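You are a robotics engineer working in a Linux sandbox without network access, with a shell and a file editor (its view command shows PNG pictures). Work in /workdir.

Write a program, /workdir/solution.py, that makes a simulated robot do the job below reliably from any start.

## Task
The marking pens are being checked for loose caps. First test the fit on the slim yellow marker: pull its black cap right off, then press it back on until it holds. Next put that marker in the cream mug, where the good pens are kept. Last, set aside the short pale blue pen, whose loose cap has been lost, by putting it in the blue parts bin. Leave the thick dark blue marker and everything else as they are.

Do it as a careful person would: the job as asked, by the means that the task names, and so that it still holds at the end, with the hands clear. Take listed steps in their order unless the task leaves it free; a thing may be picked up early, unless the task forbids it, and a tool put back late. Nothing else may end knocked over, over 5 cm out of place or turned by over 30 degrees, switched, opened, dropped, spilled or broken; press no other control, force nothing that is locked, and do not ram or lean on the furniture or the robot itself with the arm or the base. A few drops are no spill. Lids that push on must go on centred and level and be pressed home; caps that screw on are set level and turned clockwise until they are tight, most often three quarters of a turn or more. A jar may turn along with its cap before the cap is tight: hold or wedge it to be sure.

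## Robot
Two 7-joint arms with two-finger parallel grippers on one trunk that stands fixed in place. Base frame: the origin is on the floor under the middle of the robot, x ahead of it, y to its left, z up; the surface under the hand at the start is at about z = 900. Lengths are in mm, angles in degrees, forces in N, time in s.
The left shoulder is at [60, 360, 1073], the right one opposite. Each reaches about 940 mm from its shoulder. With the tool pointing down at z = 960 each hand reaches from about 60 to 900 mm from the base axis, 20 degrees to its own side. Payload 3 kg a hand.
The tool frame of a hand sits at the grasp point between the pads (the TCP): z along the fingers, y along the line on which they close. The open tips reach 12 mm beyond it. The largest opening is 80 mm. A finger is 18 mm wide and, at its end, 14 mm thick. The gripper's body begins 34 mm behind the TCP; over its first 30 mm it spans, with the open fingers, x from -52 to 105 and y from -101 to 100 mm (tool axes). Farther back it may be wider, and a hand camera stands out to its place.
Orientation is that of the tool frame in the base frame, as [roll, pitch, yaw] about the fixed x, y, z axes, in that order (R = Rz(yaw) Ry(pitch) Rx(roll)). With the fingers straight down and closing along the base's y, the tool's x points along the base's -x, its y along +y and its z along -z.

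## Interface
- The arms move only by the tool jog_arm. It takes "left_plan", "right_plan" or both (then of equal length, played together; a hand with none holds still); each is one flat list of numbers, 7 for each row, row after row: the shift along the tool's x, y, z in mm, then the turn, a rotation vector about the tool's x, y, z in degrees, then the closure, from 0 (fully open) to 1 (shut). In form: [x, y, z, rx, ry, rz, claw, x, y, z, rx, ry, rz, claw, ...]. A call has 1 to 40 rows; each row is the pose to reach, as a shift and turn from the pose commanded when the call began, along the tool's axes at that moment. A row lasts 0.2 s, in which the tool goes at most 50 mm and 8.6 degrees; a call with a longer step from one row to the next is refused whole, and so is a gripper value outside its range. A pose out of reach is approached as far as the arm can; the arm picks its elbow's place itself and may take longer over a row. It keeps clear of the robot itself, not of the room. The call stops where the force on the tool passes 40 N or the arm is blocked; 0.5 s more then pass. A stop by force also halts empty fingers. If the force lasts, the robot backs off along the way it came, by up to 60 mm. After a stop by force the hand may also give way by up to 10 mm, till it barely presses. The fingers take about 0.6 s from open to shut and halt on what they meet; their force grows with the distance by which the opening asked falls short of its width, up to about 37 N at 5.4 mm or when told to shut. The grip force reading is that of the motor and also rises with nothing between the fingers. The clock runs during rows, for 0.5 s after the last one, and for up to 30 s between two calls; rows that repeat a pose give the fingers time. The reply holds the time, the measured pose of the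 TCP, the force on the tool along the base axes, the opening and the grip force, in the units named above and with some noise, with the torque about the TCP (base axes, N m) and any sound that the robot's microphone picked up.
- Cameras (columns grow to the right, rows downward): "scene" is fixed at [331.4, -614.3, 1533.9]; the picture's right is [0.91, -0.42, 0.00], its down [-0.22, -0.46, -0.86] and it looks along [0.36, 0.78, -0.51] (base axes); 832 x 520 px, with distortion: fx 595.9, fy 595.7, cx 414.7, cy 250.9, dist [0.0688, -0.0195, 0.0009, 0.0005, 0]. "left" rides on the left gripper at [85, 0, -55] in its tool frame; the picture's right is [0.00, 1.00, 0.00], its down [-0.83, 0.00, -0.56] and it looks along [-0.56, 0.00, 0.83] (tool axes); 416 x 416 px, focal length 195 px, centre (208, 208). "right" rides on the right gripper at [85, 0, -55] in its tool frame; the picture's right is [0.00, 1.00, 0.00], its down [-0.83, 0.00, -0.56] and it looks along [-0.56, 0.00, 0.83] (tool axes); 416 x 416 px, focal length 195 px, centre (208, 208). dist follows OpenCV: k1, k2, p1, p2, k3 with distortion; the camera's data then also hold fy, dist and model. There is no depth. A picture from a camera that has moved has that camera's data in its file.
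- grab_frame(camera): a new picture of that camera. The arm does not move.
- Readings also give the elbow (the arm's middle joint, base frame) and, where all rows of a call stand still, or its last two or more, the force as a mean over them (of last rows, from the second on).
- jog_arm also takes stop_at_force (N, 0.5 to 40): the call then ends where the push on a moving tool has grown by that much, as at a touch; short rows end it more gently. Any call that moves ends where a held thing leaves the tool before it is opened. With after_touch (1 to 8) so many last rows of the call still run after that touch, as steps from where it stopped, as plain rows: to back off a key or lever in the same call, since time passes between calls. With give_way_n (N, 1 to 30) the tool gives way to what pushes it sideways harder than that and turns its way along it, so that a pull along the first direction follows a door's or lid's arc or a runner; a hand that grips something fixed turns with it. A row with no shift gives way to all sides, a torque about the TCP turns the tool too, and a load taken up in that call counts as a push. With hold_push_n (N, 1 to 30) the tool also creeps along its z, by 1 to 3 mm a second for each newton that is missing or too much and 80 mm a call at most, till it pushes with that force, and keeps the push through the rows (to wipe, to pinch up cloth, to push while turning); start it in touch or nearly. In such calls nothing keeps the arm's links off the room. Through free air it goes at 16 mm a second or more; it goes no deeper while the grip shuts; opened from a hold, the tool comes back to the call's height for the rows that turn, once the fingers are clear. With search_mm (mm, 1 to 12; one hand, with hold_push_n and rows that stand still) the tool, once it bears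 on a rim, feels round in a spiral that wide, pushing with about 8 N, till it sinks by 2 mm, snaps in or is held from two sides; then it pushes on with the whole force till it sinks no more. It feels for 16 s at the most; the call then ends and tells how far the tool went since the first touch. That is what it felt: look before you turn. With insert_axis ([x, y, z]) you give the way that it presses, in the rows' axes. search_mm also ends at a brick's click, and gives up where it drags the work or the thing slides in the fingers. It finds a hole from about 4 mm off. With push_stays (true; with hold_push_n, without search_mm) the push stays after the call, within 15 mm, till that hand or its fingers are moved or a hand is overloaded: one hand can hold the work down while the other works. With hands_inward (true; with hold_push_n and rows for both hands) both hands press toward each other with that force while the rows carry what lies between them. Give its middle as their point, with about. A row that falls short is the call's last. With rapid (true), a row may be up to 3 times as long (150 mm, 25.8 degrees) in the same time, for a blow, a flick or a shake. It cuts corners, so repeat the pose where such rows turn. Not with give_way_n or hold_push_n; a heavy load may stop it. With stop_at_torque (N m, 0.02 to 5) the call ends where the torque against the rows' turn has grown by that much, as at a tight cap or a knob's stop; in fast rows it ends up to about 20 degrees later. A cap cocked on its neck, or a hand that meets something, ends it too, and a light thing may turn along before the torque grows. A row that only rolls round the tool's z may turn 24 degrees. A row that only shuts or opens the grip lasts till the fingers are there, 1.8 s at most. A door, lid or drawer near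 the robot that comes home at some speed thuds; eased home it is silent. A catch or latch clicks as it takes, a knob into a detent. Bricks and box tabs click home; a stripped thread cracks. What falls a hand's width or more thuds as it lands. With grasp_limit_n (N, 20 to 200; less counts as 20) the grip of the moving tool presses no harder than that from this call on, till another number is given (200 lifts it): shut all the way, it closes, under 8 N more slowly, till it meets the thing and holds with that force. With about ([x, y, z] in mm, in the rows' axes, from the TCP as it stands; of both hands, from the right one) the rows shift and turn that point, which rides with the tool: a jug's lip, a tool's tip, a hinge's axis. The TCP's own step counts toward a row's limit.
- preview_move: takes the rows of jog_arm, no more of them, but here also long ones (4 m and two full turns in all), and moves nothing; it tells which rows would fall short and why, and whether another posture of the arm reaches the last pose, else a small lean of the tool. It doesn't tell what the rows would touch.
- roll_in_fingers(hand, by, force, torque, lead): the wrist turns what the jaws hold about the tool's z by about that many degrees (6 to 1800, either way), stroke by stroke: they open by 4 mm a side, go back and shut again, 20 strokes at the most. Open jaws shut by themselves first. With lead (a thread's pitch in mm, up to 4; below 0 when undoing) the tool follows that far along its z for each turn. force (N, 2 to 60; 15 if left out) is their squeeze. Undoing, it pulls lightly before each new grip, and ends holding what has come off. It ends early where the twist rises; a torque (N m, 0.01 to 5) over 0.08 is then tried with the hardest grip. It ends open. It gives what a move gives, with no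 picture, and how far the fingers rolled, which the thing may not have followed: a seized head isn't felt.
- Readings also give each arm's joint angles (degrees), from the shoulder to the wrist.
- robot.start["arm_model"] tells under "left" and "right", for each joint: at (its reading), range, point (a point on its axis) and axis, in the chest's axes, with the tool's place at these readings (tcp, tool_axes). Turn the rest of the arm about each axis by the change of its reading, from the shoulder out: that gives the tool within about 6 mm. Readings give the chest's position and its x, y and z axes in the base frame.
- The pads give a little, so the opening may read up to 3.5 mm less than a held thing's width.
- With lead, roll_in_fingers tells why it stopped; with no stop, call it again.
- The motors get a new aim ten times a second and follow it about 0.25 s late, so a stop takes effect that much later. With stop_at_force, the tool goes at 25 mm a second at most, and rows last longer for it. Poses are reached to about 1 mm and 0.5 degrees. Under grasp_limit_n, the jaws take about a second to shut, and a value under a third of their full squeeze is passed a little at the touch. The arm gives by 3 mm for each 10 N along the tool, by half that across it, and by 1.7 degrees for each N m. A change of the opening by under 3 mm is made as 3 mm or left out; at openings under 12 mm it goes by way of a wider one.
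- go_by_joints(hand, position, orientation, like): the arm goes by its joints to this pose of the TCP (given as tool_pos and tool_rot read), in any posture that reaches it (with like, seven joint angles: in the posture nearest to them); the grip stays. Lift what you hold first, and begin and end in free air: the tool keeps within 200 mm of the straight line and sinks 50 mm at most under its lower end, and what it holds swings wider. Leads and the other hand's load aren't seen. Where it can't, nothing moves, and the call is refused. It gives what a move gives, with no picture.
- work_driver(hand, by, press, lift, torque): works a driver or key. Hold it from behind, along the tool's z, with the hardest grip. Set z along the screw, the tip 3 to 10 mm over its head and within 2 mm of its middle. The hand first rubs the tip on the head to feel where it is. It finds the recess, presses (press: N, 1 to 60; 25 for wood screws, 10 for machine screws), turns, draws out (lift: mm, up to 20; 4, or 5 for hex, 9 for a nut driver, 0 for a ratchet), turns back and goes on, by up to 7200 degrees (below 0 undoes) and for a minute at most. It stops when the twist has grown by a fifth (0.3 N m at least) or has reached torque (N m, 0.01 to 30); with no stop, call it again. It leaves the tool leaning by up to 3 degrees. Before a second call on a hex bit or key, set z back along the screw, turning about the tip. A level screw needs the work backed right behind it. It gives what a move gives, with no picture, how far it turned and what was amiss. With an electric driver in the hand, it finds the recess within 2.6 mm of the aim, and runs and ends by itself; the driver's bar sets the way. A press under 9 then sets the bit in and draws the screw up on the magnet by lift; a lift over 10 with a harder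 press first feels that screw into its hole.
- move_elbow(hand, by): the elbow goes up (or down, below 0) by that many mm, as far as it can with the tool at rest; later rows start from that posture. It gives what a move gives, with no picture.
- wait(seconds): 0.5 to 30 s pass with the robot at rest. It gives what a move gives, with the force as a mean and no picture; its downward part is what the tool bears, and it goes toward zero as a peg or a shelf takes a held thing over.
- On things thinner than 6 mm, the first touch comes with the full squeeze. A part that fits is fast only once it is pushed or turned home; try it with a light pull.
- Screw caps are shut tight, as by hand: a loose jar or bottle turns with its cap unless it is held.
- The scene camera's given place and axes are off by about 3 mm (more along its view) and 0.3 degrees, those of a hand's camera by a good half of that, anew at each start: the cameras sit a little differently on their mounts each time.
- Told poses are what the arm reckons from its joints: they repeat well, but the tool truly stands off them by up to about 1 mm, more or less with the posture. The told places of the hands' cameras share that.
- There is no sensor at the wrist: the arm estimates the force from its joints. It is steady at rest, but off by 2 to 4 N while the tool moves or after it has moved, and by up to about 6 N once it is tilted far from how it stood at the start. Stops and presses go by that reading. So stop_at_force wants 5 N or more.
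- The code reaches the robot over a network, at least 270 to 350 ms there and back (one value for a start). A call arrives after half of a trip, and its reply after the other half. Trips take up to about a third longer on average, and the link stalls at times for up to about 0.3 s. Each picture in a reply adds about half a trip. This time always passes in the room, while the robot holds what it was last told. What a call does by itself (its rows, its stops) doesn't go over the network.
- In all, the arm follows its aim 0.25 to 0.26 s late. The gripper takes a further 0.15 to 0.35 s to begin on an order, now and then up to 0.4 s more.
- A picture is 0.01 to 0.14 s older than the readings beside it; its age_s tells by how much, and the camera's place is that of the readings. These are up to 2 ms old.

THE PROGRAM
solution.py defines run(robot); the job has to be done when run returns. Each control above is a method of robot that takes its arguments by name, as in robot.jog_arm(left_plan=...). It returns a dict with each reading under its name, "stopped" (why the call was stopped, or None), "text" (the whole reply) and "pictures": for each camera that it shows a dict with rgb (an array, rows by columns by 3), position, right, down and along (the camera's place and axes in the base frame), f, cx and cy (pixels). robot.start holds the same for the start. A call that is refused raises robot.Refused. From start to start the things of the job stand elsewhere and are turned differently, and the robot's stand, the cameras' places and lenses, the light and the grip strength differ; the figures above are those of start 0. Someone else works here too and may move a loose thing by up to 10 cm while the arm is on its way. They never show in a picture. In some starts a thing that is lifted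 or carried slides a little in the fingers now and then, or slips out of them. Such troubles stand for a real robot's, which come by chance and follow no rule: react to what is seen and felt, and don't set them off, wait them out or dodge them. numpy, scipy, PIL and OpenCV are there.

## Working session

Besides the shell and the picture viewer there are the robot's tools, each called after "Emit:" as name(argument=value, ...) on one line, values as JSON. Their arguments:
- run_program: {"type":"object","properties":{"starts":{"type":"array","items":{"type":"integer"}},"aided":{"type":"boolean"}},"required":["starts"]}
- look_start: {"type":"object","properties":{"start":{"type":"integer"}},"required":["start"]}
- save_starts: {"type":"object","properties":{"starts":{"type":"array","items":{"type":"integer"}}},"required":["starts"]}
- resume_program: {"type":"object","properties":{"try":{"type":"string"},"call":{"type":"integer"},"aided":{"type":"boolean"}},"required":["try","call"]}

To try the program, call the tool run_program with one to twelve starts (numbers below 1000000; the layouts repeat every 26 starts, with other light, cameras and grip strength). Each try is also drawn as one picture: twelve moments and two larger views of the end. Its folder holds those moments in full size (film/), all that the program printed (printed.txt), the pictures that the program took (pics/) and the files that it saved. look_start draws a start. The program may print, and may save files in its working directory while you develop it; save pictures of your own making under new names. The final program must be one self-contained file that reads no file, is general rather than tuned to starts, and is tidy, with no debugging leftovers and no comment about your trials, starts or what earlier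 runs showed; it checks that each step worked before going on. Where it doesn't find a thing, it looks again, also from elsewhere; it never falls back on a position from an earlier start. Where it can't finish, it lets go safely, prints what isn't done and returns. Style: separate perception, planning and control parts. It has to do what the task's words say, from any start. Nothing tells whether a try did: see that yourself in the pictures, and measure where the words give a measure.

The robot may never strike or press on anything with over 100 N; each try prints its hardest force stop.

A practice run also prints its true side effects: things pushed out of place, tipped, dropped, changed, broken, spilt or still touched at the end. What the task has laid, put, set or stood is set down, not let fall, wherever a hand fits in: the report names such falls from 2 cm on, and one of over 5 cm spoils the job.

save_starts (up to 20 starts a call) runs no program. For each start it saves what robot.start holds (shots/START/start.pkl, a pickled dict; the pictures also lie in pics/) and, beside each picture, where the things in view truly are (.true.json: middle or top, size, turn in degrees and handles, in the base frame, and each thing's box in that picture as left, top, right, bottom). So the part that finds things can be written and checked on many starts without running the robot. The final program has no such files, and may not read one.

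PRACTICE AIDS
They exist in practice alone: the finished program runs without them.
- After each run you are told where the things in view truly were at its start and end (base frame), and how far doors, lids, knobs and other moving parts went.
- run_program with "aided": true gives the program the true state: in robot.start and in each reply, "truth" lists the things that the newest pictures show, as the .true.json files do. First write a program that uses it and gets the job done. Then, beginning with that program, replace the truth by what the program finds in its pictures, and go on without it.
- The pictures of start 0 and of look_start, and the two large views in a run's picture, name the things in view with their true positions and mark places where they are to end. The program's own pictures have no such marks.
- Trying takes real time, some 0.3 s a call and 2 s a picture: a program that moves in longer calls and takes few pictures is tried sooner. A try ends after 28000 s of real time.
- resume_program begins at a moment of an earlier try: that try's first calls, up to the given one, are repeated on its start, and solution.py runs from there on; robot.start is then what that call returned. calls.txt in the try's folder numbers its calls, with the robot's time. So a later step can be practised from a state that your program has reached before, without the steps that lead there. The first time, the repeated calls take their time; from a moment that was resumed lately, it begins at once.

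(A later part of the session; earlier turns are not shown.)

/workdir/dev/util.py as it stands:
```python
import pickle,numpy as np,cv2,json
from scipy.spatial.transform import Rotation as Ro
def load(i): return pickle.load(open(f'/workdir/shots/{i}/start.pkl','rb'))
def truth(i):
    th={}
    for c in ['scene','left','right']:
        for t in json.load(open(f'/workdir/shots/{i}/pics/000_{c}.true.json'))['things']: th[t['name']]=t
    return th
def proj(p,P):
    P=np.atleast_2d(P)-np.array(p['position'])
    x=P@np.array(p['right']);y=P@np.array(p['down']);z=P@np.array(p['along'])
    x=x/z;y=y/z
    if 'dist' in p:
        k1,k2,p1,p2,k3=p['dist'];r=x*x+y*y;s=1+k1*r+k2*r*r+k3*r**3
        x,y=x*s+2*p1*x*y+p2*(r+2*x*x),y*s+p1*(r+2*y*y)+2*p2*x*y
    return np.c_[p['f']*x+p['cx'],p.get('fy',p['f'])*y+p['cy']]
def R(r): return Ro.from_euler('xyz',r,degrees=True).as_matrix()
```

```bash
cd /workdir && cat src/2_plan*
```

```text
# ======================================================================================
# Planning
# ======================================================================================

GRASP_Z, LAST_LOOK_Z, TOPPLING_Z = 913.0, 955.0, 960.0
LOOK_Z, TRAVEL_Z, HIGH_Z = 1035.0, 1060.0, 1125.0
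MAX_STRETCH = 713.0
YAW_MIDDLE, YAW_PLAY = {"left": -52.0, "right": 52.0}, 147.0
ALLOWED_FALL = 49.0

# `direct` tells whether the pen can go straight on to the other hand from this grasp.
Grasp = namedtuple("Grasp", "side pose opening direct")
# `overlap` is how much of the pen's tail lies between the left fingers; `made_for` is the bin's place.
BinPlan = namedtuple("BinPlan", "entry overlap made_for")
CAP_OVERLAP, TAIL_OVERLAPS = 27.0, (25.0, 18.0, 11.0)


def leaned(lean):
    return Rotation.from_rotvec([lean[1], -lean[0], 0.0], degrees=True).as_matrix()


def pointing_down(position, yaw, lean=(0.0, 0.0)):
    """Fingers down with the camera facing `yaw`, then leaned to point toward the vector `lean`."""
    return Pose(np.array(position, float), leaned(lean) @ turn("z", yaw) @ turn("y", 180))


def outward(side, position):
    return bearing(position - SHOULDER[side])


def coordinates(side, pose):
    """Position, yaw and lean of a pose, the yaw unwrapped about the middle of the wrist's travel."""
    fingers = pose.rotation[:, 2]
    lean = np.degrees(np.arccos(np.clip(-fingers[2], -1, 1))) * heading(bearing(fingers))[:2]
    middle = outward(side, pose.position) + YAW_MIDDLE[side]
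    yaw = middle + wrap(bearing(-(leaned(lean).T @ pose.rotation)[:, 0]) - middle)
    return np.r_[pose.position, yaw, lean]


def path_between(side, start, goal, steps):
    """Poses along the straight line, which turn the wrist the way that stays within its travel."""
    first, last = coordinates(side, start), coordinates(side, goal)
    return [pointing_down(c[:3], c[3], c[4:]) for c in np.linspace(first, last, steps + 1)[1:]]


def steps_between(side, start, goal, stride):
    change = coordinates(side, goal) - coordinates(side, start)
    swing = np.hypot(change[3], np.linalg.norm(change[4:])) * 1.2
    return int(max(np.linalg.norm(change[:3]) / stride, swing / 7.5)) + 1


def stretch(side, positions, fingers):
    """Distance from the shoulder to the wrist, for tool positions and one finger direction."""
    flange = positions - 207.0 * fingers - SHOULDER[side]
    along = flange @ fingers
    return np.hypot(along, np.sqrt(np.maximum((flange ** 2).sum(axis=-1) - along ** 2, 0)) - 88.0)


def wrist_turn(side, pose):
    return abs(coordinates(side, pose)[3] - outward(side, pose.position) - YAW_MIDDLE[side])


def reachable(side, pose):
    return stretch(side, pose.position, pose.rotation[:, 2]) < MAX_STRETCH \
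        and wrist_turn(side, pose) < YAW_PLAY


def within_reach(side, pose):
    """The pose, drawn toward the shoulder as far as the arm's length demands."""
    while stretch(side, pose.position, pose.rotation[:, 2]) > MAX_STRETCH:
        pose = Pose(pose.position - 5.0 * heading(outward(side, pose.position)), pose.rotation)
    return pose


# ---- clearance ----

def box_surface(low, high, spacing):
    ticks = [np.linspace(a, b, int((b - a) / spacing) + 2) for a, b in zip(low, high)]
    grid = np.stack(np.meshgrid(*ticks), axis=-1).reshape(-1, 3)
    return grid[((grid == low) | (grid == high)).any(axis=1)]


def tube_surface(radius, z0, z1, spacing):
    return np.vstack([circle(radius, z, int(2 * np.pi * radius / spacing) + 2)
                      for z in np.linspace(z0, z1, int((z1 - z0) / spacing) + 2)])


def hand_surface(opening, spacing):
    """Points on the hand, drawn out backward so that they also cover its way in."""
    finger, back = opening / 2 + 14.0, -170.0
    boxes = [(-10, 10, finger, FINGERTIP, -34), (-11, 11, finger + 12, -18, -34),
             (-20, 20, 101, -34, back), (-53, -20, 17, -43, back), (20, 70, 6, -66, back),
             (70, 97, 13, -45, back), (97, 107, 13, -53, back)]
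    return np.vstack([box_surface((x0, -half, rear), (x1, half, front), spacing)
                      for x0, x1, half, front, rear in boxes] + [tube_surface(45, back, -100, spacing)])


class Ground:
    """Heights of the bench, the mug and the bin, the last two widened by a margin."""

    CORNER, SIZE = np.array([0, -900]), (1400, 1800)

    def __init__(self, mug, parts_bin, margin):
        self.height = np.full(self.SIZE, BENCH_Z, np.float32)
        length, width = BIN_HALF_LENGTH, BIN_HALF_WIDTH
        blocks = [(parts_bin, -length, length, -width, width, BIN_FLOOR_Z),
                  (parts_bin, -length, 4 - length, -width, width, BIN_LIP_Z),
                  (mug, 0, 77, -7, 7, MUG_RIM_Z - 10),
                  (parts_bin, length - 15, length, -width, width, BIN_RIM_Z - 10),
                  (parts_bin, length - 4, length, -width, width, BIN_RIM_Z)]
        for y0, y1, inner in ((width - 4, width, width - 15), (4 - width, -width, 15 - width)):
            blocks += [(parts_bin, -length, length, y0, y1, BIN_RIM_Z),
                       (parts_bin, -length, 4 - length, inner, y1, BIN_RIM_Z)]
        for vessel, x0, x1, y0, y1, top in blocks:
            self._raise(placed(corners((x0, y0, 0), (x1, y1, 0)), vessel), top, margin)
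        self._raise(placed(circle(MUG_RADIUS, 0), mug), MUG_RIM_Z, margin)

    def _raise(self, outline, top, margin):
        widened = (outline[:, None] + circle(margin, 0, 12)).reshape(-1, 3)
        cells = np.round(widened[:, :2] - self.CORNER).astype(np.int32)[:, ::-1]
        layer = cv2.fillConvexPoly(np.zeros_like(self.height), cv2.convexHull(cells.copy()), top)
        np.maximum(self.height, layer, out=self.height)

    def lowest(self, places, rotation, points):
        """The height to which a tool with these surface points can sink at each place."""
        offsets = points @ rotation.T
        offsets = offsets[offsets[:, 2] < BIN_RIM_Z - BENCH_Z]
        starts = np.round(np.atleast_2d(places)[:, :2] - self.CORNER).astype(int) @ [self.SIZE[1], 1]
        shifts = np.round(offsets[:, :2]).astype(int) @ [self.SIZE[1], 1]
        heights = self.height.take(starts[:, None] + shifts, mode="clip")
        return (heights - offsets[:, 2].astype(np.float32)).max(axis=1)

    def clears(self, pose, points):
        return self.lowest(pose.position, pose.rotation, points)[0] <= pose.position[2]


# ---- picking up and handing over ----

def plan_grasp(kind, pen, mug, parts_bin):
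    """The plainest grasp from above that an arm reaches and that keeps off the mug and the bin.

    Beside an obstacle the hand comes down off the pen's axis or askew with its fingers wider;
    they draw the pen in as they shut."""
    grounds = {margin: Ground(mug, parts_bin, margin) for margin in (12.0, 6.0)}
    options = []
    for side, flip, slide, offset, skew, margin in product(
            ("right", "left"), (1, -1), (0, -8, 8, -16, 16, -28, 28),
            (0, -6, 6, -12, 12, -18, 18, -23, 23), (0, -15, 15, -30, 30), grounds):
        station = kind.grip + slide
        if -kind.barrel / 2 + 8 < station < kind.barrel / 2 + 8:
            direct = side == "right" and flip == 1 and abs(slide) <= 8 and abs(skew) <= 15
            cost = 200 * (not direct) + abs(slide) + abs(offset) + abs(skew) + 40 * (margin < 10)
            options.append((cost, side, flip, station, offset, skew, margin, direct))
    for _, side, flip, station, offset, skew, margin, direct in sorted(options):
        yaw = bearing(pen.axis * flip * kind.end) + skew
        place = pen.centre + station * pen.axis + offset * heading(yaw + 90)
        pose = pointing_down([place[0], place[1], GRASP_Z], yaw)
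        opening = min(2 * (kind.radius + abs(offset)) + 18 + 0.4 * abs(skew), 80.0)
        if reachable(side, pose) and reachable(side, pose.at_height(LOOK_Z)) \
                and grounds[margin].clears(pose, hand_surface(opening, 8.0)):
            return Grasp(side, pose, opening, direct)
    return None


def toppling_sweep(pose):
    """Start and end of the stroke with which shut fingers tip over a pen that stands at the pose."""
    return [pose.shifted([distance, 0.0, 0.0]) for distance in (38.0, -15.0)]


def plan_toppling(pen, mug, parts_bin, free_spot):
    """A pose of the shut hand at a standing pen's shoulder, facing free bench."""
    ground, surface = Ground(mug, parts_bin, 12.0), hand_surface(0.0, 8.0)
    yaws = sorted(range(0, 360, 20),
                  key=lambda yaw: np.linalg.norm(pen.centre + 50.0 * heading(yaw) - free_spot))
    for yaw, side in product(yaws, ("right", "left")):
        pose = pointing_down([pen.centre[0], pen.centre[1], TOPPLING_Z], yaw)
        if all(reachable(side, end) and reachable(side, end.at_height(LOOK_Z))
               and ground.clears(end, surface) for end in (pose, *toppling_sweep(pose))):
            return Grasp(side, pose, 0.0, False)
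    return None


def pen_look_pose(grasp):
    return within_reach(grasp.side, grasp.pose.shifted([-25.0, 0.0, 0.0]).at_height(LOOK_Z + 10))


def giving_pose(station):
    """The right hand, leaned so that the pen's free end points up and to the left."""
    return pointing_down([station[0], station[1], 1045.0], 90.0, (0.0, 45.0))


def handover_station(marker):
    """A place beside the marker's own, where both arms reach well and the bench below is free."""
    return np.array([np.clip(marker.centre[0] - 50, 540, 660), np.clip(marker.centre[1] - 10, -60, 60), 0.0])


def taking_pose(giver, end, overlap):
    """The left hand in line with the pen, its fingertips `overlap` past the end (in the giver's frame)."""
    facing = np.array([[0.0, 0.0, 1.0], [0.0, -1.0, 0.0], [1.0, 0.0, 0.0]])
    return Pose(giver.to_base(end), giver.rotation @ facing).advanced(overlap - FINGERTIP)


def plan_relay(kind, pen, grasp, spot):
    """Where to lay the pen again so that the right hand can take it for the handover."""
    yaw = bearing(-grasp.pose.rotation[:, 0]) - bearing(pen.axis * kind.end)
    poses = [pointing_down([spot[0], spot[1], GRASP_Z], yaw + wanted) for wanted in (40, 120)]
    return min(poses, key=lambda pose: wrist_turn(grasp.side, pose))


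# ---- putting down ----

def plan_mug_entry(mug, parts_bin):
    """The left hand upright over the mug's rim, turned so that it keeps clear of the bin."""
    surface = hand_surface(26.0, 8.0)
    surface = surface[surface[:, 2] < -30]
    poses = [pointing_down([mug.centre[0], mug.centre[1], MUG_RIM_Z - 12], yaw)
             for yaw in sorted(range(-150, 61, 15), key=lambda yaw: abs(yaw + 40))]
    for margin in (25.0, 12.0, 5.0):
        ground = Ground(mug, parts_bin, margin)
        for pose in poses:
            if reachable("left", pose) and ground.clears(pose, surface):
                return pose
    return None


def bin_look_pose(parts_bin, back=170.0):
    yaw = outward("left", parts_bin.centre)
    place = parts_bin.centre - back * heading(yaw) + 330.0 * UP
    return within_reach("left", pointing_down(place, yaw, 8.0 * heading(yaw)[:2]))


def bin_check_pose(parts_bin):
    """The left hand turned round, so that its camera looks down into the bin from beyond the wrist."""
    away = outward("left", parts_bin.centre)
    place = parts_bin.centre - 60.0 * heading(away) + 240.0 * UP
    return within_reach("left", pointing_down(place, away - 175.0, 28.0 * heading(away)[:2]))


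def fall_height(pose, overlap):
    """How far the middle of the pale pen is above the height at which it rests in the bin."""
    middle = pose.advanced(FINGERTIP - overlap + FLUX_LENGTH / 2)
    return float(middle.position[2] - BIN_FLOOR_Z - FLUX_PEN.radius)


def deepest_bin_pose(ground, parts_bin, overlap):
    """The reachable pose of the left hand that brings the pen, held by its tail, lowest in the bin."""
    nib = FINGERTIP - overlap + FLUX_LENGTH
    away = outward("left", parts_bin.centre)

    def surface(spacing):
        return np.vstack([hand_surface(32.0, spacing), tube_surface(11, 0, nib - FLUX_PEN.head, spacing),
                          tube_surface(4, nib - FLUX_PEN.head, nib, spacing)])

    def rate(places, yaw, lean, points):
        rotation = pointing_down(parts_bin.centre, yaw, lean).rotation
        fingers = rotation[:, 2]
        tcp = np.c_[places, ground.lowest(places, rotation, points)]
        landing = (tcp + nib * fingers - parts_bin.centre) @ turn("z", parts_bin.yaw)
        outside = np.maximum(np.abs(landing[:, :2]) - [BIN_HALF_LENGTH - 15, BIN_HALF_WIDTH - 12], 0)
        longest = np.maximum(stretch("left", tcp, fingers), stretch("left", tcp - 130 * fingers, fingers))
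        penalty = 3 * np.maximum(longest - MAX_STRETCH, 0) + 10 * outside.sum(axis=1) \
            + 3 * max(abs(yaw - away - YAW_MIDDLE["left"]) - YAW_PLAY + 7, 0) \
            + 0.35 * max(np.linalg.norm(lean) - 40, 0)
        return -(tcp[:, 2] + (nib - FLUX_LENGTH / 2) * fingers[2] + penalty), tcp

    grid = np.array(list(product(range(-112, 113, 8), range(-64, 65, 8), [0])))
    places, coarse, fine, seeds = placed(grid, parts_bin)[:, :2], surface(10.0), surface(4.0), []
    for yaw, tilt, veer in product(np.arange(-190, 86, 12.5) + away, (8, 18, 28, 38, 48), (-30, 0, 30)):
        lean = tilt * heading(away + veer)[:2]
        scores, _ = rate(places, yaw, lean, coarse)
        seeds.append((scores.max(), *places[scores.argmax()], yaw, *lean))

    def score(c):
        return rate(c[None, :2], c[2], c[3:], fine)[0][0]
    best, _ = max((climb(score, seed[1:], [4, 4, 6, 5, 5], 4) for seed in sorted(seeds)[-24:]),
                  key=lambda fit: fit[1])
    return pointing_down(rate(best[None, :2], best[2], best[3:], fine)[1][0], best[2], best[3:])


def plan_bin_entry(mug, parts_bin, overlaps):
    """The firmest hold and the most room round the hand that still bring the pen well down."""
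    for overlap, margin in product(overlaps, (11.0, 6.0)):
        entry = deepest_bin_pose(Ground(mug, parts_bin, margin), parts_bin, overlap)
        if fall_height(entry, overlap) < 36.0:
            break
    return BinPlan(entry, overlap, parts_bin)


def above_bin(entry, overlap):
    """The entry pose, drawn back along the fingers until the nib is above the bin's rim."""
    rise = BIN_RIM_Z + 15.0 - entry.advanced(FINGERTIP - overlap + FLUX_LENGTH).position[2]
    return within_reach("left", entry.advanced(rise / entry.rotation[2, 2]))


def route_past_mug(start, goal, mug):
    """Poses of the left hand that lead to the goal without carrying the pen over the mug."""
    first, last = (pose.advanced(40.0).position * [1, 1, 0] for pose in (start, goal))
    course, centre = last - first, mug.centre * [1, 1, 0]
    share = float(np.clip((centre - first) @ course / max(course @ course, 1.0), 0.0, 1.0))
    miss = first + share * course - centre
    if not 0.1 < share < 0.95 or np.linalg.norm(miss) > 90.0:
        return [goal]
    via = path_between("left", start, goal, 20)[int(20 * share) - 1]
    detour = 100.0 * heading(bearing(course) - 90) - miss
    return [within_reach("left", Pose(via.position + detour, via.rotation)), goal]
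```

```bash
cd /workdir && sed -n 1,420p src/3_control*
```

```text
# ======================================================================================
# Control
# ======================================================================================

SIDES = ("left", "right")
FULL_OPENING = 80.0
PARKED = {"left": pointing_down([480, 300, 1260], 0), "right": pointing_down([440, -210, 1320], 0)}


class Setback(Exception):
    """A step has not worked, but may when it is begun afresh."""


class Impasse(Exception):
    """The job cannot go on."""


class Rig:
    """The arms and cameras, with their newest readings."""

    def __init__(self, robot):
        self.robot, self.readings = robot, robot.start
        self.closure = {side: float(self.opening(side) < 30.0) for side in SIDES}
        self.sounds = ""
        self.calibration, self.first_views = {}, []
        for camera, picture in robot.start["pictures"].items():
            view = View(picture, self.hand(camera))
            error = find_mount_error(view) if camera in SIDES else np.zeros(3)
            self.calibration[camera] = (view.gains, error)
            self.first_views.append(View(picture, self.hand(camera), view.gains, error))

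    def pose(self, side):
        rotation = Rotation.from_euler("xyz", self.readings[f"{side}_tool_rot"], degrees=True)
        return Pose(np.array(self.readings[f"{side}_tool_pos"], float), rotation.as_matrix())

    def opening(self, side):
        return float(self.readings[f"{side}_grip_width"])

    def force(self, side):
        return np.array(self.readings[f"{side}_contact_force"], float)

    def hand(self, camera):
        return Hand(self.pose(camera), self.opening(camera)) if camera in SIDES else None

    def holds(self, side):
        return self.closure[side] == 1.0 and 9.0 < self.opening(side) < 30.0

    def check_hold(self, kind, *sides):
        for side in sides:
            if not self.holds(side):
                raise Setback(f"the {kind.name} has slipped out of the {side} hand")

    def look(self, camera):
        picture = self.robot.grab_frame(camera=camera)["pictures"][camera]
        return View(picture, self.hand(camera), *self.calibration.get(camera, ()))

    def jog(self, rows, **options):
        """Play rows of shift and turn for one or both hands; True if the call was stopped."""
        plans = {f"{side}_plan": [float(value) for row in plan for value in (*row, self.closure[side])]
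                 for side, plan in rows.items()}
        try:
            self.readings = self.robot.jog_arm(**plans, **options)
        except self.robot.Refused as refusal:
            raise Setback(f"a move was refused ({refusal})") from refusal
        self.sounds += " ".join(line for line in self.readings["text"].splitlines() if "heard" in line)
        return bool(self.readings["stopped"])

    def rows_to(self, side, poses):
        start = self.pose(side)
        return [(*start.to_tool(pose.position),
                 *Rotation.from_matrix(start.rotation.T @ pose.rotation).as_rotvec(degrees=True))
                for pose in poses]

    def move(self, stride=35.0, **goals):
        """Move one or both hands through free air, and check that they arrive."""
        steps = max(steps_between(side, self.pose(side), goal, stride) for side, goal in goals.items())
        paths = {side: path_between(side, self.pose(side), goal, steps) for side, goal in goals.items()}
        for first in range(0, steps, 22):
            if self.jog({side: self.rows_to(side, path[first:first + 22]) for side, path in paths.items()}):
                raise Setback(f"a move was stopped ({self.readings['stopped']})")
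        for side, goal in goals.items():
            miss = np.array(self.rows_to(side, [goal])[0])
            if np.linalg.norm(miss[:3]) > 8.0 or np.linalg.norm(miss[3:]) > 5.0:
                raise Setback(f"the {side} hand did not reach its place")

    def creep(self, side, goal, limit=6.0):
        """Move slowly toward the goal; True if the hand has met something, felt twice in one place."""
        for _ in range(4):
            start = self.pose(side)
            steps = min(steps_between(side, start, goal, 5.0), 40)
            if not self.jog({side: self.rows_to(side, path_between(side, start, goal, steps))},
                            stop_at_force=limit):
                return False
            if np.linalg.norm(self.pose(side).position - start.position) < 3.0:
                break
        return True

    def slide(self, side, distance, stride=4.0, **options):
        """Shift the hand's aim along its fingers, whatever load it bears."""
        steps = min(int(abs(distance) / stride) + 1, 40)
        shifts = np.linspace(0.0, distance, steps + 1)[1:]
        return self.jog({side: [(0, 0, shift, 0, 0, 0) for shift in shifts]}, **options)

    def grip(self, side, opening=0.0):
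        self.closure[side] = 1.0 - min(opening / FULL_OPENING, 1.0)
        self.jog({side: [(0,) * 6] * 3})

    def park(self, side):
        """Take an empty hand up and out of the way, with the arm in its resting posture."""
        if np.linalg.norm(self.pose(side).position - PARKED[side].position) < 10.0:
            return
        self.rise(side, HIGH_Z)
        angles = Rotation.from_matrix(PARKED[side].rotation).as_euler("xyz", degrees=True)
        try:
            self.readings = self.robot.go_by_joints(
                hand=side, position=PARKED[side].position.tolist(), orientation=angles.tolist(),
                like=self.robot.start[f"{side}_joint angles"])
        except self.robot.Refused:
            self.move(**{side: PARKED[side]})

    def rise(self, side, z):
        if self.pose(side).position[2] < z - 5.0:
            self.move(**{side: within_reach(side, self.pose(side).at_height(z))})


class CapFit:
    """Moves of the cap in the left hand against the barrel in the right."""

    STIFFNESS = 1.05  # N per mm between the two hands when both hold the marker
    CLEAR_OF_NIB = 42.0

    def __init__(self, rig, seat):
        """`seat` is the left hand's pose at which the cap is home."""
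        self.rig, self.giver, self.first_seat = rig, rig.pose("right"), seat
        self.unloaded = rig.force("right")

    def seat(self):
        giver = self.rig.pose("right")
        return Pose(giver.to_base(self.giver.to_tool(self.first_seat.position)),
                    giver.rotation @ self.giver.rotation.T @ self.first_seat.rotation)

    def gap(self):
        return float(-self.seat().to_tool(self.rig.pose("left").position)[2])

    def shift(self):
        """How far the left hand is off the seat, in the right hand's frame."""
        return (self.rig.pose("left").position - self.seat().position) @ self.rig.pose("right").rotation

    def push(self):
        return float((self.rig.force("right") - self.unloaded) @ self.first_seat.rotation[:, 2])

    def pull_off(self):
        self.rig.slide("left", -60.0)
        self.rig.check_hold(MARKER, *SIDES)
        if self.gap() < 50.0:
            raise Setback("the cap did not come off")

    def find_neck(self, offset):
        """Bring the cap lightly over the nib, feeling round where it catches; True if it is on."""
        rig = self.rig
        if self.gap() < self.CLEAR_OF_NIB:
            rig.slide("left", self.gap() - self.CLEAR_OF_NIB, 8.0)
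            rig.move(right=self.giver, left=self.first_seat.advanced(-self.CLEAR_OF_NIB))
        rig.move(left=self.seat().shifted([offset, 0.0, -self.CLEAR_OF_NIB]))
        rig.slide("left", self.CLEAR_OF_NIB + 20.0, 3.0, stop_at_force=6.0)
        first_touch = self.gap()
        for _ in range(3):
            rig.check_hold(MARKER, *SIDES)
            before = self.gap()
            if before > 3.0:
                rig.jog({"left": [(0,) * 6] * 3}, hold_push_n=8.0, search_mm=5.0)
            if before - self.gap() < 2.0 or first_touch - self.gap() > 12.0:
                break
        return self.gap() < 7.0 or first_touch - self.gap() > 12.0

    def press(self, force):
        """Press with this force, let the load off again and tug; True if the cap holds."""
        rig = self.rig
        rig.slide("left", (force - self.push()) / self.STIFFNESS, 3.0)
        for _ in range(3):
            if abs(self.push()) > 1.5:
                rig.slide("left", -self.push() / self.STIFFNESS)
        rig.check_hold(MARKER, *SIDES)
        if "snap" not in rig.sounds and abs(self.gap()) > 1.0:
            return False
        before = self.push()
        rig.slide("left", -4.5)
        resisted = before - self.push() > 2.5
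        rig.slide("left", 4.5)
        return resisted

    def press_home(self):
        """Refit the cap, allowing for it or the barrel having slid in the pads."""
        rig = self.rig
        for offset in (0.0, 6.0, -6.0, 11.0, -11.0):
            rig.sounds = ""
            on_neck = self.find_neck(offset)
            if self.press(15.0):
                return
            if on_neck:
                rig.grip("left", 2 * MARKER.radius + 8.0)
                rig.grip("left")
                if self.press(18.0) or self.press(25.0):
                    return
        raise Setback("the cap did not go back on")


# ======================================================================================
# The job
# ======================================================================================

LOOKOUTS = [{"left": pointing_down([x, 330 - inward, z], yaw, (lean, 0)),
             "right": pointing_down([x, inward - 240, z], -yaw, (lean, 0))}
            for x, inward, z, yaw, lean in ((520, 80, 1220, 0, 8), (660, 60, 1160, -20, 0),
                                            (430, 100, 1160, 0, -10))]


class Job:
    """The steps of the task, and what is known of the things on the bench."""

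    def __init__(self, rig):
        self.rig = rig
        self.mug = self.bin = self.station = self.bin_plan = None
        self.bin_views = []
        self.sightings = {MARKER: [], FLUX_PEN: locate_pen(rig.first_views, FLUX_PEN)}
        self.cap_tested = self.pen_carried = False

    # ---- looking ----

    def look_around(self):
        """Fresh views of the bench from one lookout after another."""
        for side in SIDES:
            self.rig.park(side)
        for lookout in (PARKED, *LOOKOUTS):
            self.rig.move(**lookout)
            yield [self.rig.look(camera) for camera in ("scene", *SIDES)]

    def search(self, find, name, views=()):
        found = find(views) if views else None
        rounds = self.look_around()
        while not found:
            views = next(rounds, None)
            if views is None:
                raise Impasse(f"the {name} is nowhere to be seen")
            found = find(views)
        return found

    def survey(self):
        views = self.rig.first_views
        self.mug = self.search(find_mug, "mug", views)
        self.bin = self.search(find_bin, "bin", views)
        self.sightings[MARKER] = self.search(partial(locate_pen, kind=MARKER), MARKER.name, views)
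        self.station = handover_station(self.sightings[MARKER][0])
        self.rig.move(left=self.mug_entry().at_height(HIGH_Z))
        self.look_at_mug()

    def mug_entry(self):
        entry = plan_mug_entry(self.mug, self.bin)
        if entry is None:
            raise Setback("the hand has no room over the mug")
        return entry

    def look_at_mug(self):
        """Update the mug's place from the left hand's camera; returns the view."""
        view = self.rig.look("left")
        centre, quality = fit_mug([view], self.mug.centre)
        if quality > 0.35:
            self.mug = Vessel(centre, self.mug.yaw)
        else:
            self.mug = self.search(find_mug, "mug", [view, self.rig.look("scene")])
        return view

    def look_at_bin(self):
        """Update the bin's place from the left hand's camera; returns the view."""
        view = self.rig.look("left")
        seen, quality = fit_bin([view], (*self.bin.centre[:2], self.bin.yaw))
        if quality < 0.35:
            self.bin_views = []
            self.bin = self.search(find_bin, "bin", [view, self.rig.look("scene")])
            return view
        if displacement(self.bin, seen) > 12.0:
            self.bin_views = []
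        self.bin_views.append(view)
        self.bin, _ = fit_bin(self.bin_views, (*seen.centre[:2], seen.yaw), (3.0, 1.5))
        return view

    # ---- picking up ----

    def approach_for(self, kind, pen):
        if is_standing(pen):
            return plan_toppling(pen, self.mug, self.bin, self.station)
        return plan_grasp(kind, pen, self.mug, self.bin)

    def hover_over(self, kind):
        """Bring a hand over the pen and measure it from there.

        Returns the pen and the way to approach it, or None if it is not as expected."""
        rig = self.rig
        if not self.sightings[kind]:
            self.sightings[kind] = self.search(partial(locate_pen, kind=kind), kind.name)
        guess = self.sightings[kind].pop(0)
        approach = self.approach_for(kind, guess)
        if approach is None:
            return None
        side, idle = approach.side, SIDES[approach.side == "left"]
        rig.park(idle)
        rig.rise(side, LOOK_Z)
        rig.move(**{side: pen_look_pose(approach)})
        found = [pen for quality, pen in find_pens(rig.look(side), kind) if quality > 0.5]
        if not found:
            return None
        pen, self.sightings[kind] = found[0], found[:1]
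        approach = self.approach_for(kind, pen)
        as_expected = np.linalg.norm(pen.centre - guess.centre) < (10 if is_standing(pen) else 30) \
            and pen.axis @ guess.axis > 0.9
        return (pen, approach) if as_expected and approach and approach.side == side else None

    def topple(self, approach):
        rig, side = self.rig, approach.side
        start, end = toppling_sweep(approach.pose)
        rig.grip(side)
        rig.move(**{side: start.at_height(LOOK_Z)})
        if not rig.creep(side, start, 8.0):
            rig.creep(side, end, 8.0)
        rig.rise(side, LOOK_Z)

    def try_grasp(self, kind, pen, grasp):
        """Come down over the pen, check that it still lies there, grip it and lift it."""
        rig, side = self.rig, grasp.side
        rig.grip(side, grasp.opening)
        rig.move(**{side: grasp.pose.at_height(LOOK_Z)})
        if not rig.creep(side, grasp.pose.at_height(LAST_LOOK_Z), 8.0) \
                and still_lies_there(rig.look(side), kind, pen):
            rig.creep(side, grasp.pose, 8.0)
            if rig.pose(side).position[2] < GRASP_Z + 22.0:
                rig.grip(side)
                if abs(rig.opening(side) - 2 * kind.radius) > 4.5:
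                    rig.grip(side, grasp.opening)
        rig.rise(side, LOOK_Z)
        return rig.holds(side)

    def set_down(self, side, pose):
        rig = self.rig
        rig.rise(side, TRAVEL_Z)
        rig.move(**{side: pose.at_height(max(rig.pose(side).position[2], TRAVEL_Z))})
        rig.creep(side, pose, 8.0)
        rig.grip(side, 45.0)
        rig.rise(side, TRAVEL_Z)

    def pick_up(self, kind):
        """End with the pen crosswise in the right hand; returns the grasp and the pen as it lay."""
        for _ in range(16):
            sighting = self.hover_over(kind)
            if sighting is None:
                continue
            pen, grasp = sighting
            if is_standing(pen):
                self.topple(grasp)
                self.sightings[kind] = []
                continue
            if not self.try_grasp(kind, pen, grasp):
                continue
            if grasp.direct:
                self.sightings[kind] = []
                return grasp, pen
            relay = plan_relay(kind, pen, grasp, bare_spot(self.rig.first_views, self.mug, self.station))
            self.set_down(grasp.side, relay)
            shifted = relay.rotation @ grasp.pose.rotation.T
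            self.sightings[kind] = [Pen(relay.to_base(grasp.pose.to_tool(pen.centre)), shifted @ pen.axis)]
        raise Impasse(f"the {kind.name} could not be picked up")

    # ---- from hand to hand ----

    def present(self, kind):
        """Pick the pen up and hold it out to the left hand; returns its free end in the right's frame."""
        grasp, pen = self.pick_up(kind)
        giver = giving_pose(self.station)
        end = grasp.pose.to_tool(pen.centre + kind.end * pen.axis) * [1, 0, 1]
        self.rig.move(right=giver, left=taking_pose(giver, end, -110.0))
        self.rig.check_hold(kind, "right")
        return end

    def take_end(self, kind, end, overlap):
        """Find the pen's free end by touch and grip it with the left hand; returns the end as felt."""
        rig = self.rig

        def left_at(depth):
            return taking_pose(rig.pose("right"), end, depth)
        rig.grip("left")
        rig.move(left=left_at(-22.0))
        if not rig.creep("left", left_at(18.0), 5.0):
            self.rig.check_hold(kind, "right")
            raise Setback(f"the end of the {kind.name} is not where it should be")
        tips = rig.pose("right").to_tool(rig.pose("left").to_base([0, 0, FINGERTIP]))
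        end = np.array([tips[0], end[1], end[2]])
        rig.move(left=left_at(-8.0))
        rig.grip("left", 2 * kind.radius + 24.0)
        if rig.creep("left", left_at(overlap), 8.0):
            raise Setback(f"the left hand could not get round the {kind.name}")
        rig.grip("left")
        self.rig.check_hold(kind, *SIDES)
        return end

    def let_left_have(self, kind):
        rig = self.rig
        rig.grip("right", 2 * kind.radius + 24.0)
        rig.move(right=rig.pose("right").advanced(-60.0))
        rig.move(right=rig.pose("right").advanced(-90.0), left=rig.pose("left").at_height(HIGH_Z))
        rig.park("right")
        self.rig.check_hold(kind, "left")

    # ---- putting down ----

    def stand_in_mug(self):
        rig = self.rig
        protrusion = FINGERTIP - CAP_OVERLAP + MARKER_LENGTH
        for _ in range(5):
            aim, entry = self.mug, self.mug_entry()
```

```bash
cd /workdir && sed -n '421,$p' src/3_control*
```

```text
            rig.move(left=entry.at_height(HIGH_Z))
            self.rig.check_hold(MARKER, "left")
            self.look_at_mug()
            if displacement(aim, self.mug) > 10.0:
                continue
            entry = self.mug_entry()
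            rig.move(left=entry.at_height(MUG_RIM_Z + protrusion + 12.0))
            rig.creep("left", entry.at_height(MUG_FLOOR_Z + protrusion - 8.0), 5.0)
            if rig.pose("left").position[2] < MUG_FLOOR_Z + protrusion + 20.0:
                rig.grip("left", 27.0)
                rig.rise("left", HIGH_Z)
                return
            rig.rise("left", HIGH_Z)
        raise Setback("the marker did not go into the mug")

    def update_bin_plan(self, overlaps):
        """Plan afresh if the bin is not where the plan had it; True if so."""
        if self.bin_plan and displacement(self.bin_plan.made_for, self.bin) < 9.0:
            return False
        self.bin_plan = plan_bin_entry(self.mug, self.bin, overlaps)
        return True

    def lower_into_bin(self):
        rig, overlap = self.rig, self.bin_plan.overlap
        for _ in range(5):
            for pose in route_past_mug(rig.pose("left"), above_bin(self.bin_plan.entry, overlap), self.mug):
                rig.move(left=pose)
            self.rig.check_hold(FLUX_PEN, "left")
            self.look_at_bin()
            if self.update_bin_plan([overlap]):
                continue
            entry, _, made_for = self.bin_plan
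            entry = Pose(entry.position + self.bin.centre - made_for.centre, entry.rotation)
            rig.creep("left", entry.advanced(9.0 if fall_height(entry, overlap) > 40.0 else 4.0), 5.0)
            low_enough = fall_height(rig.pose("left"), overlap) < ALLOWED_FALL
            if low_enough:
                rig.grip("left", 32.0)
            rig.move(left=above_bin(entry, overlap), stride=20.0)
            if low_enough:
                return
            self.bin_plan, self.bin_views = None, []
            self.look_at_bin()
            self.update_bin_plan([overlap])
        raise Setback("the pen could not be brought low enough in the bin")

    # ---- the two halves of the task ----

    def deal_with_marker(self):
        end = self.take_end(MARKER, self.present(MARKER), CAP_OVERLAP)
        if not self.cap_tested:
            fit = CapFit(self.rig, self.rig.pose("left"))
            fit.pull_off()
            fit.press_home()
            self.cap_tested = True
            slid = fit.shift() * [1, 0, 1]
            if np.linalg.norm(slid) > 3.0:
                self.rig.grip("left", 40.0)
                self.rig.slide("left", -CAP_OVERLAP - 25.0, 20.0)
                self.take_end(MARKER, end + slid / 2, CAP_OVERLAP)
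        self.let_left_have(MARKER)
        self.stand_in_mug()

    def marker_is_done(self):
        if not self.cap_tested:
            return False
        self.rig.move(left=self.mug_entry().at_height(HIGH_Z))
        return marker_in_mug(self.look_at_mug(), self.mug)

    def deal_with_pen(self):
        if not self.bin_views:
            self.rig.move(left=bin_look_pose(self.bin))
            self.look_at_bin()
        self.update_bin_plan(TAIL_OVERLAPS)
        self.take_end(FLUX_PEN, self.present(FLUX_PEN), self.bin_plan.overlap)
        self.let_left_have(FLUX_PEN)
        self.pen_carried = True
        self.lower_into_bin()

    def pen_is_done(self):
        if not self.pen_carried:
            return False
        self.rig.move(left=bin_check_pose(self.bin))
        return pen_in_bin(self.look_at_bin(), self.bin)

    def clear_hands(self):
        """Lay down whatever a hand still holds, and take both hands out of the way."""
        rig = self.rig
        if rig.holds("left") and rig.holds("right"):
            rig.grip("left", 45.0)
        for side in sorted(SIDES, key=rig.holds):
            if rig.pose(side).position[2] < HIGH_Z - 5.0:
                rig.move(**{side: within_reach(side, rig.pose(side).advanced(-60.0))})
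            rig.rise(side, HIGH_Z)
            if rig.holds(side):
                spot = bare_spot(rig.first_views, self.mug, self.station)
                self.set_down(side, pointing_down([spot[0], spot[1], GRASP_Z], 30.0))
            rig.park(side)

    def accomplish(self, step, is_done):
        """Carry out a step until it is seen to be done, beginning afresh after a setback."""
        for _ in range(12):
            try:
                step()
            except Setback as setback:
                print(f"Setback: {setback}.")
                self.clear_hands()
            if is_done():
                return
        raise Impasse("there were too many setbacks")


def run(robot):
    job = Job(Rig(robot))
    remaining = ["test the marker's cap and put the marker in the mug", "put the pale blue pen in the bin"]
    try:
        job.survey()
        job.accomplish(job.deal_with_marker, job.marker_is_done)
        remaining.pop(0)
        job.accomplish(job.deal_with_pen, job.pen_is_done)
        remaining.pop(0)
    except (Setback, Impasse) as trouble:
        print(f"Stopping, because {trouble}.")
    try:
        job.clear_hands()
    except Setback as trouble:
        print(f"The hands could not be parked, because {trouble}.")
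    print("Not done: " + "; ".join(remaining) + "." if remaining else "The job is done.")
```

```bash
cd /workdir && ls runs | tr '\n' ' ' | cut -c1-3000; echo; ls runs/015_start56 runs/015_start56/pics; cat dev/wrap.py; cat dev/x4.py; cat dev/ld.py; cat dev/pm.py; cat dev/sm.sh
```

```text
003_start0 004_start0 005_start0 006_start0 007_start10 007_start11 007_start13 007_start15 007_start17 007_start2 007_start20 007_start21 007_start8 007_start9 008_start0 008_start15 009_start15 009_start20 009_start7 009_start8 010_start27 010_start28 010_start35 010_start36 010_start39 010_start43 010_start46 010_start47 011_start43 012_start39 012_start47 013_start47 014_start52 014_start53 014_start54 014_start55 014_start56 014_start57 014_start58 014_start59 014_start60 014_start61 014_start62 014_start63 015_start56 016_start57 017_start57 018_start57 019_start0 019_start39 019_start43 019_start47 019_start60 019_start8 

runs/015_start56:
calls.txt
film
film.png
log.txt
p01_left.pkl
p02_scene.pkl
p03_left.pkl
p04_left.pkl
p05_left.pkl
p06_left.pkl
p07_left.pkl
p08_left.pkl
pics
printed.txt
solution.py
start.pkl

runs/015_start56/pics:
040_left.json
040_left.png
041_scene.json
041_scene.png
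045_left.json
045_left.png
047_left.json
047_left.png
051_left.json
051_left.png
054_left.json
054_left.png
058_left.json
058_left.png
060_left.json
060_left.png


# ---- development logging ----
import pickle, re
_run = run
def _f(a, n=0): return str(np.round(np.asarray(a, float), n).tolist()).replace('.0,', ',').replace('.0]', ']').replace(' ', '')
class _Spy:
    def __init__(s, r):
        s.r, s.start, s.Refused, s.n, s.last, s.calls = r, r.start, r.Refused, 0, r.start, 0
        s.log = open('log.txt', 'w'); s.tag = ''
        pickle.dump(r.start, open('start.pkl', 'wb'))
    def say(s, *a): print(*a, file=s.log, flush=True)
    def go_by_joints(s, **k): return s.jog_arm('go_by_joints', **k)
    def jog_arm(s, name='jog_arm', **k):
        s.calls += 1
        try: l = s.last = getattr(s.r, name)(**k)
        except s.Refused as e: s.say('REFUSED', name, e); raise
        if name != 'jog_arm': s.say(name, k['hand'], _f(l[k['hand']+'_joint angles']))
        ex = [x for x in l['text'].split('\n') if not x.startswith(('left j', 'right j', 'left_', 'right_', 'chest', 'time_s', 'stopped in'))]
        s.say(f"{s.calls} t{l['time_s']:.0f}", *[f"{h[0].upper() if h+'_plan' in k else h[0]}{_f(l[h+'_tool_pos'],1)} F{_f(l[h+'_contact_force'])} w{l[h+'_grip_width']}" for h in SIDES], 'STOP' if l['stopped'] else '', ' '.join(ex)[:160])
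        return l
    def grab_frame(s, camera):
        s.calls += 1
        r = s.r.grab_frame(camera=camera); s.n += 1
        pickle.dump({'pic': r['pictures'][camera], 'truth': r.get('truth'), 'state': {k: v for k, v in s.last.items() if k != 'pictures'}}, open(f'p{s.n:02d}_{camera}.pkl', 'wb'))
        t = ''
        for x in r.get('truth') or []:
            if 'bullet' in x['name'] or 'flux' in x['name']:
                for h in SIDES:
                    p = Pose(np.array(s.last[h+'_tool_pos']), Rotation.from_euler('xyz', s.last[h+'_tool_rot'], degrees=True).as_matrix()).to_tool(x['centre'])
                    if np.linalg.norm(p) < 75 and s.last[h+'_grip_width'] < 26: t += f" {x['name'].split()[-1]}@{h[0]}{_f(p,1)}t{x['tilt']}"
        s.say(f'{s.calls} PIC p{s.n:02d}_{camera}', t)
        return r
    def __getattr__(s, n): return getattr(s.r, n)
def run(robot):
    spy = _Spy(robot)
    def trace(owner, name, show):
        f = owner[name] if isinstance(owner, dict) else getattr(owner, name)
        def g(*a, **k):
            if show is None: spy.say('>', name)
            r = f(*a, **k)
            if show is not None: spy.say('=', name, show(r, a))
            return r
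        owner.__setitem__(name, g) if isinstance(owner, dict) else setattr(owner, name, g)
    G = globals()
    if 'traced' not in G:
        G['traced'] = 1
        for n in ('present', 'take_end', 'hover_over', 'try_grasp', 'let_left_have', 'stand_in_mug', 'lower_into_bin', 'clear_hands', 'set_down', 'topple'): trace(Job, n, None)
        for n in ('pull_off','press_home'): trace(CapFit, n, None)
        for n in ('press','find_neck'): trace(CapFit, n, lambda r, a: f'{r} gap {a[0].gap():.1f} x {a[0].shift()[2]:.1f}')
        for n in ('marker_in_mug', 'pen_in_bin', 'still_lies_there'): trace(G, n, lambda r, a: r)
        for n in ('look_at_mug', 'look_at_bin'): trace(Job, n, lambda r, a: f'mug {_f(a[0].mug.centre[:2],1)} bin {_f([*a[0].bin.centre[:2],a[0].bin.yaw],1)}')
        trace(G, 'plan_bin_entry', lambda r, a: f"{_f(coordinates('left', r.entry))} ov{r.overlap} fall {fall_height(r.entry, r.overlap):.1f}")
        trace(G, 'plan_grasp', lambda r, a: r and f"{r.side} {_f(coordinates(r.side, r.pose)[:4],1)} {r.opening:.0f} {r.direct} pen {_f(a[1].centre[:2],1)}")
        if EXTRA: EXTRA(spy)
    _run(spy)
    print('time', spy.last['time_s'], 'pics', spy.n)
EXTRA = None
def _run(robot):
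    job = Job(Rig(robot)); rig = job.rig; job.survey(); n = 0
    for _ in range(3):
      try:
        end = job.take_end(MARKER, job.present(MARKER), CAP_OVERLAP)
        while n < 10:
            n += 1
            robot.say('CASE', n); robot.grab_frame('right')
            fit = CapFit(rig, rig.pose('left'))
            try: fit.pull_off()
            finally: robot.grab_frame('right')
            try: fit.press_home()
            except Setback as e: robot.say('= press', e); robot.grab_frame('right'); return
            slid = fit.shift() * [1, 0, 1]
            rig.grip('left', 40); rig.slide('left', -CAP_OVERLAP - 25.0, 20.0)
            rig.move(right=giving_pose(job.station), left=taking_pose(giving_pose(job.station), end, -25))
            end = job.take_end(MARKER, end + slid / 2, CAP_OVERLAP)
        return
      except Setback as e:
        robot.say('= press', e)
        if n: return
        job.clear_hands()
import sys,time,glob;sys.path.insert(0,'/workdir/dev')
from util import load,truth,pickle,json
exec(''.join(open(f).read() for f in sorted(glob.glob('/workdir/src/*.py'))))
cv2.setNumThreads(1)
np.set_printoptions(precision=1,suppress=True,linewidth=170)
def hand(st,c): return None if c=='scene' else Hand(Pose(np.array(st[c+'_tool_pos']),Rotation.from_euler('xyz',st[c+'_tool_rot'],degrees=True).as_matrix()),st[c+'_grip_width'])
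def calib(d):
    C={}
    for c,p in d['pictures'].items():
        v=View(p,hand(d,c));C[c]=(v.gains,np.zeros(3) if c=='scene' else find_mount_error(v))
    return C
def sviews(i):
    d=load(i);C=calib(d);return {c:View(p,hand(d,c),*C[c]) for c,p in d['pictures'].items()}
def tmug(T):
    m=T['mug'];return np.array(m['centre'])-18.5*heading(m['yaw']),m['yaw']
def tbin(T):
    b=T['parts bin'];return np.array(b['centre']),b['yaw']+90
def perr(pen,kind,T):
    t=T['bullet marker' if kind is MARKER else 'flux pen'];d=pen.centre-t['centre']
    return np.array([d@pen.axis,d@np.cross(UP,pen.axis),bearing(pen.axis)])
def rviews(run):
    i=int(run.split('start')[1]);out=[]
    f=f'/workdir/runs/{run}/start.pkl'
    C=calib(pickle.load(open(f,'rb')) if glob.glob(f) else load(i))
    for f in sorted(glob.glob(f'/workdir/runs/{run}/p*.pkl')):
        d=pickle.load(open(f,'rb'));c=f.split('_')[-1][:-4]
        v=View(d['pic'],hand(d['state'],c),*C[c]);v.T=dict(truth(i%26));v.T.update({t['name']:t for t in d['truth'] or []});v.name=f.split('/')[-1][:-4];v.state=d['state'];out.append(v)
    return out
import pickle,cv2,numpy as np,sys,glob
# pm.py run ncols numbers...
r,n=sys.argv[1],int(sys.argv[2]);ims=[]
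for k in sys.argv[3:]:
    rr=r
    if ':' in k: rr,k=k.split(':')
    f=glob.glob(f'/workdir/runs/{rr}/p{int(k):02d}_*.pkl')[0];im=pickle.load(open(f,'rb'))['pic']['rgb'][:,:,::-1].copy()
    if im.shape[0]!=416: im=cv2.resize(im,(666,416))[:,125:541].copy()
    cv2.putText(im,rr[4:]+' '+f.split('/')[-1][:-4],(4,410),0,.5,(0,255,255));ims.append(im)
while len(ims)%n: ims.append(ims[0]*0)
cv2.imwrite('/workdir/dev/z.png',np.vstack([np.hstack(ims[i:i+n]) for i in range(0,len(ims),n)]))
#!/bin/bash
# short summary of logs
for r in "$@"; do echo "## $r $(grep -c . $r/log.txt)"; grep -E "@|plan_bin|heard: thud|still_lies_there False|REFUS|reach|= (marker|pen)_in|set_down|plan_grasp.* (False|None)" $r/log.txt | sed -E 's/ F\[[^]]*\]//g; s/^[0-9]+ PIC //; s/_(right|left) +/ /; s/\.[0-9]+//g; s/marker@/m@/g' | cut -c1-110 | paste -sd'|' ; done
```

```bash
cd /workdir && python3 dev/pm.py 015_start56 4 1 3 4 5 6 7 8 2; cat runs/015_start56/printed.txt | head -20; ls runs/019_start8 | tr '\n' ' '; grep -n -i "thud\|left the\|slip" runs/019_start*/log.txt | cut -c1-330
```

```text
{'name': 'bullet marker cap', 'centre': [545.0, 114.0, 908.0], 'size': [17.0, 17.0, 32.0], 'yaw': -179.0, 'tilt': 90, 'foot_top_z': [900.0, 917.0]}
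time 88.4 pics 8
calls.txt film film.png log.txt p01_left.pkl p02_right.pkl p03_right.pkl p04_right.pkl p05_right.pkl p06_right.pkl p07_right.pkl p08_right.pkl p09_right.pkl p10_right.pkl p11_right.pkl p12_right.pkl p13_right.pkl p14_right.pkl p15_right.pkl p16_right.pkl p17_right.pkl p18_right.pkl pics printed.txt solution.py start.pkl runs/019_start0/log.txt:65:= press the yellow marker has slipped out of the left hand
runs/019_start60/log.txt:38:26 t55 L[602.2,25.3,1108.8] F[0,-4,2] w16.1 r[602.7,-45.9,1043.6] F[-3,-0,3] w0.0 STOP heard: thud
runs/019_start60/log.txt:39:= press the yellow marker has slipped out of the right hand
runs/019_start8/log.txt:200:152 t286 L[599.1,28.7,1108.7] F[2,2,1] w0.0 r[598.4,-44.8,1043] F[0,1,1] w17.9 STOP heard: thud
runs/019_start8/log.txt:201:= press a move was stopped (stopped in row 1 (left hand): the held thing left the tool; the commanded pose is now the measured one)
```

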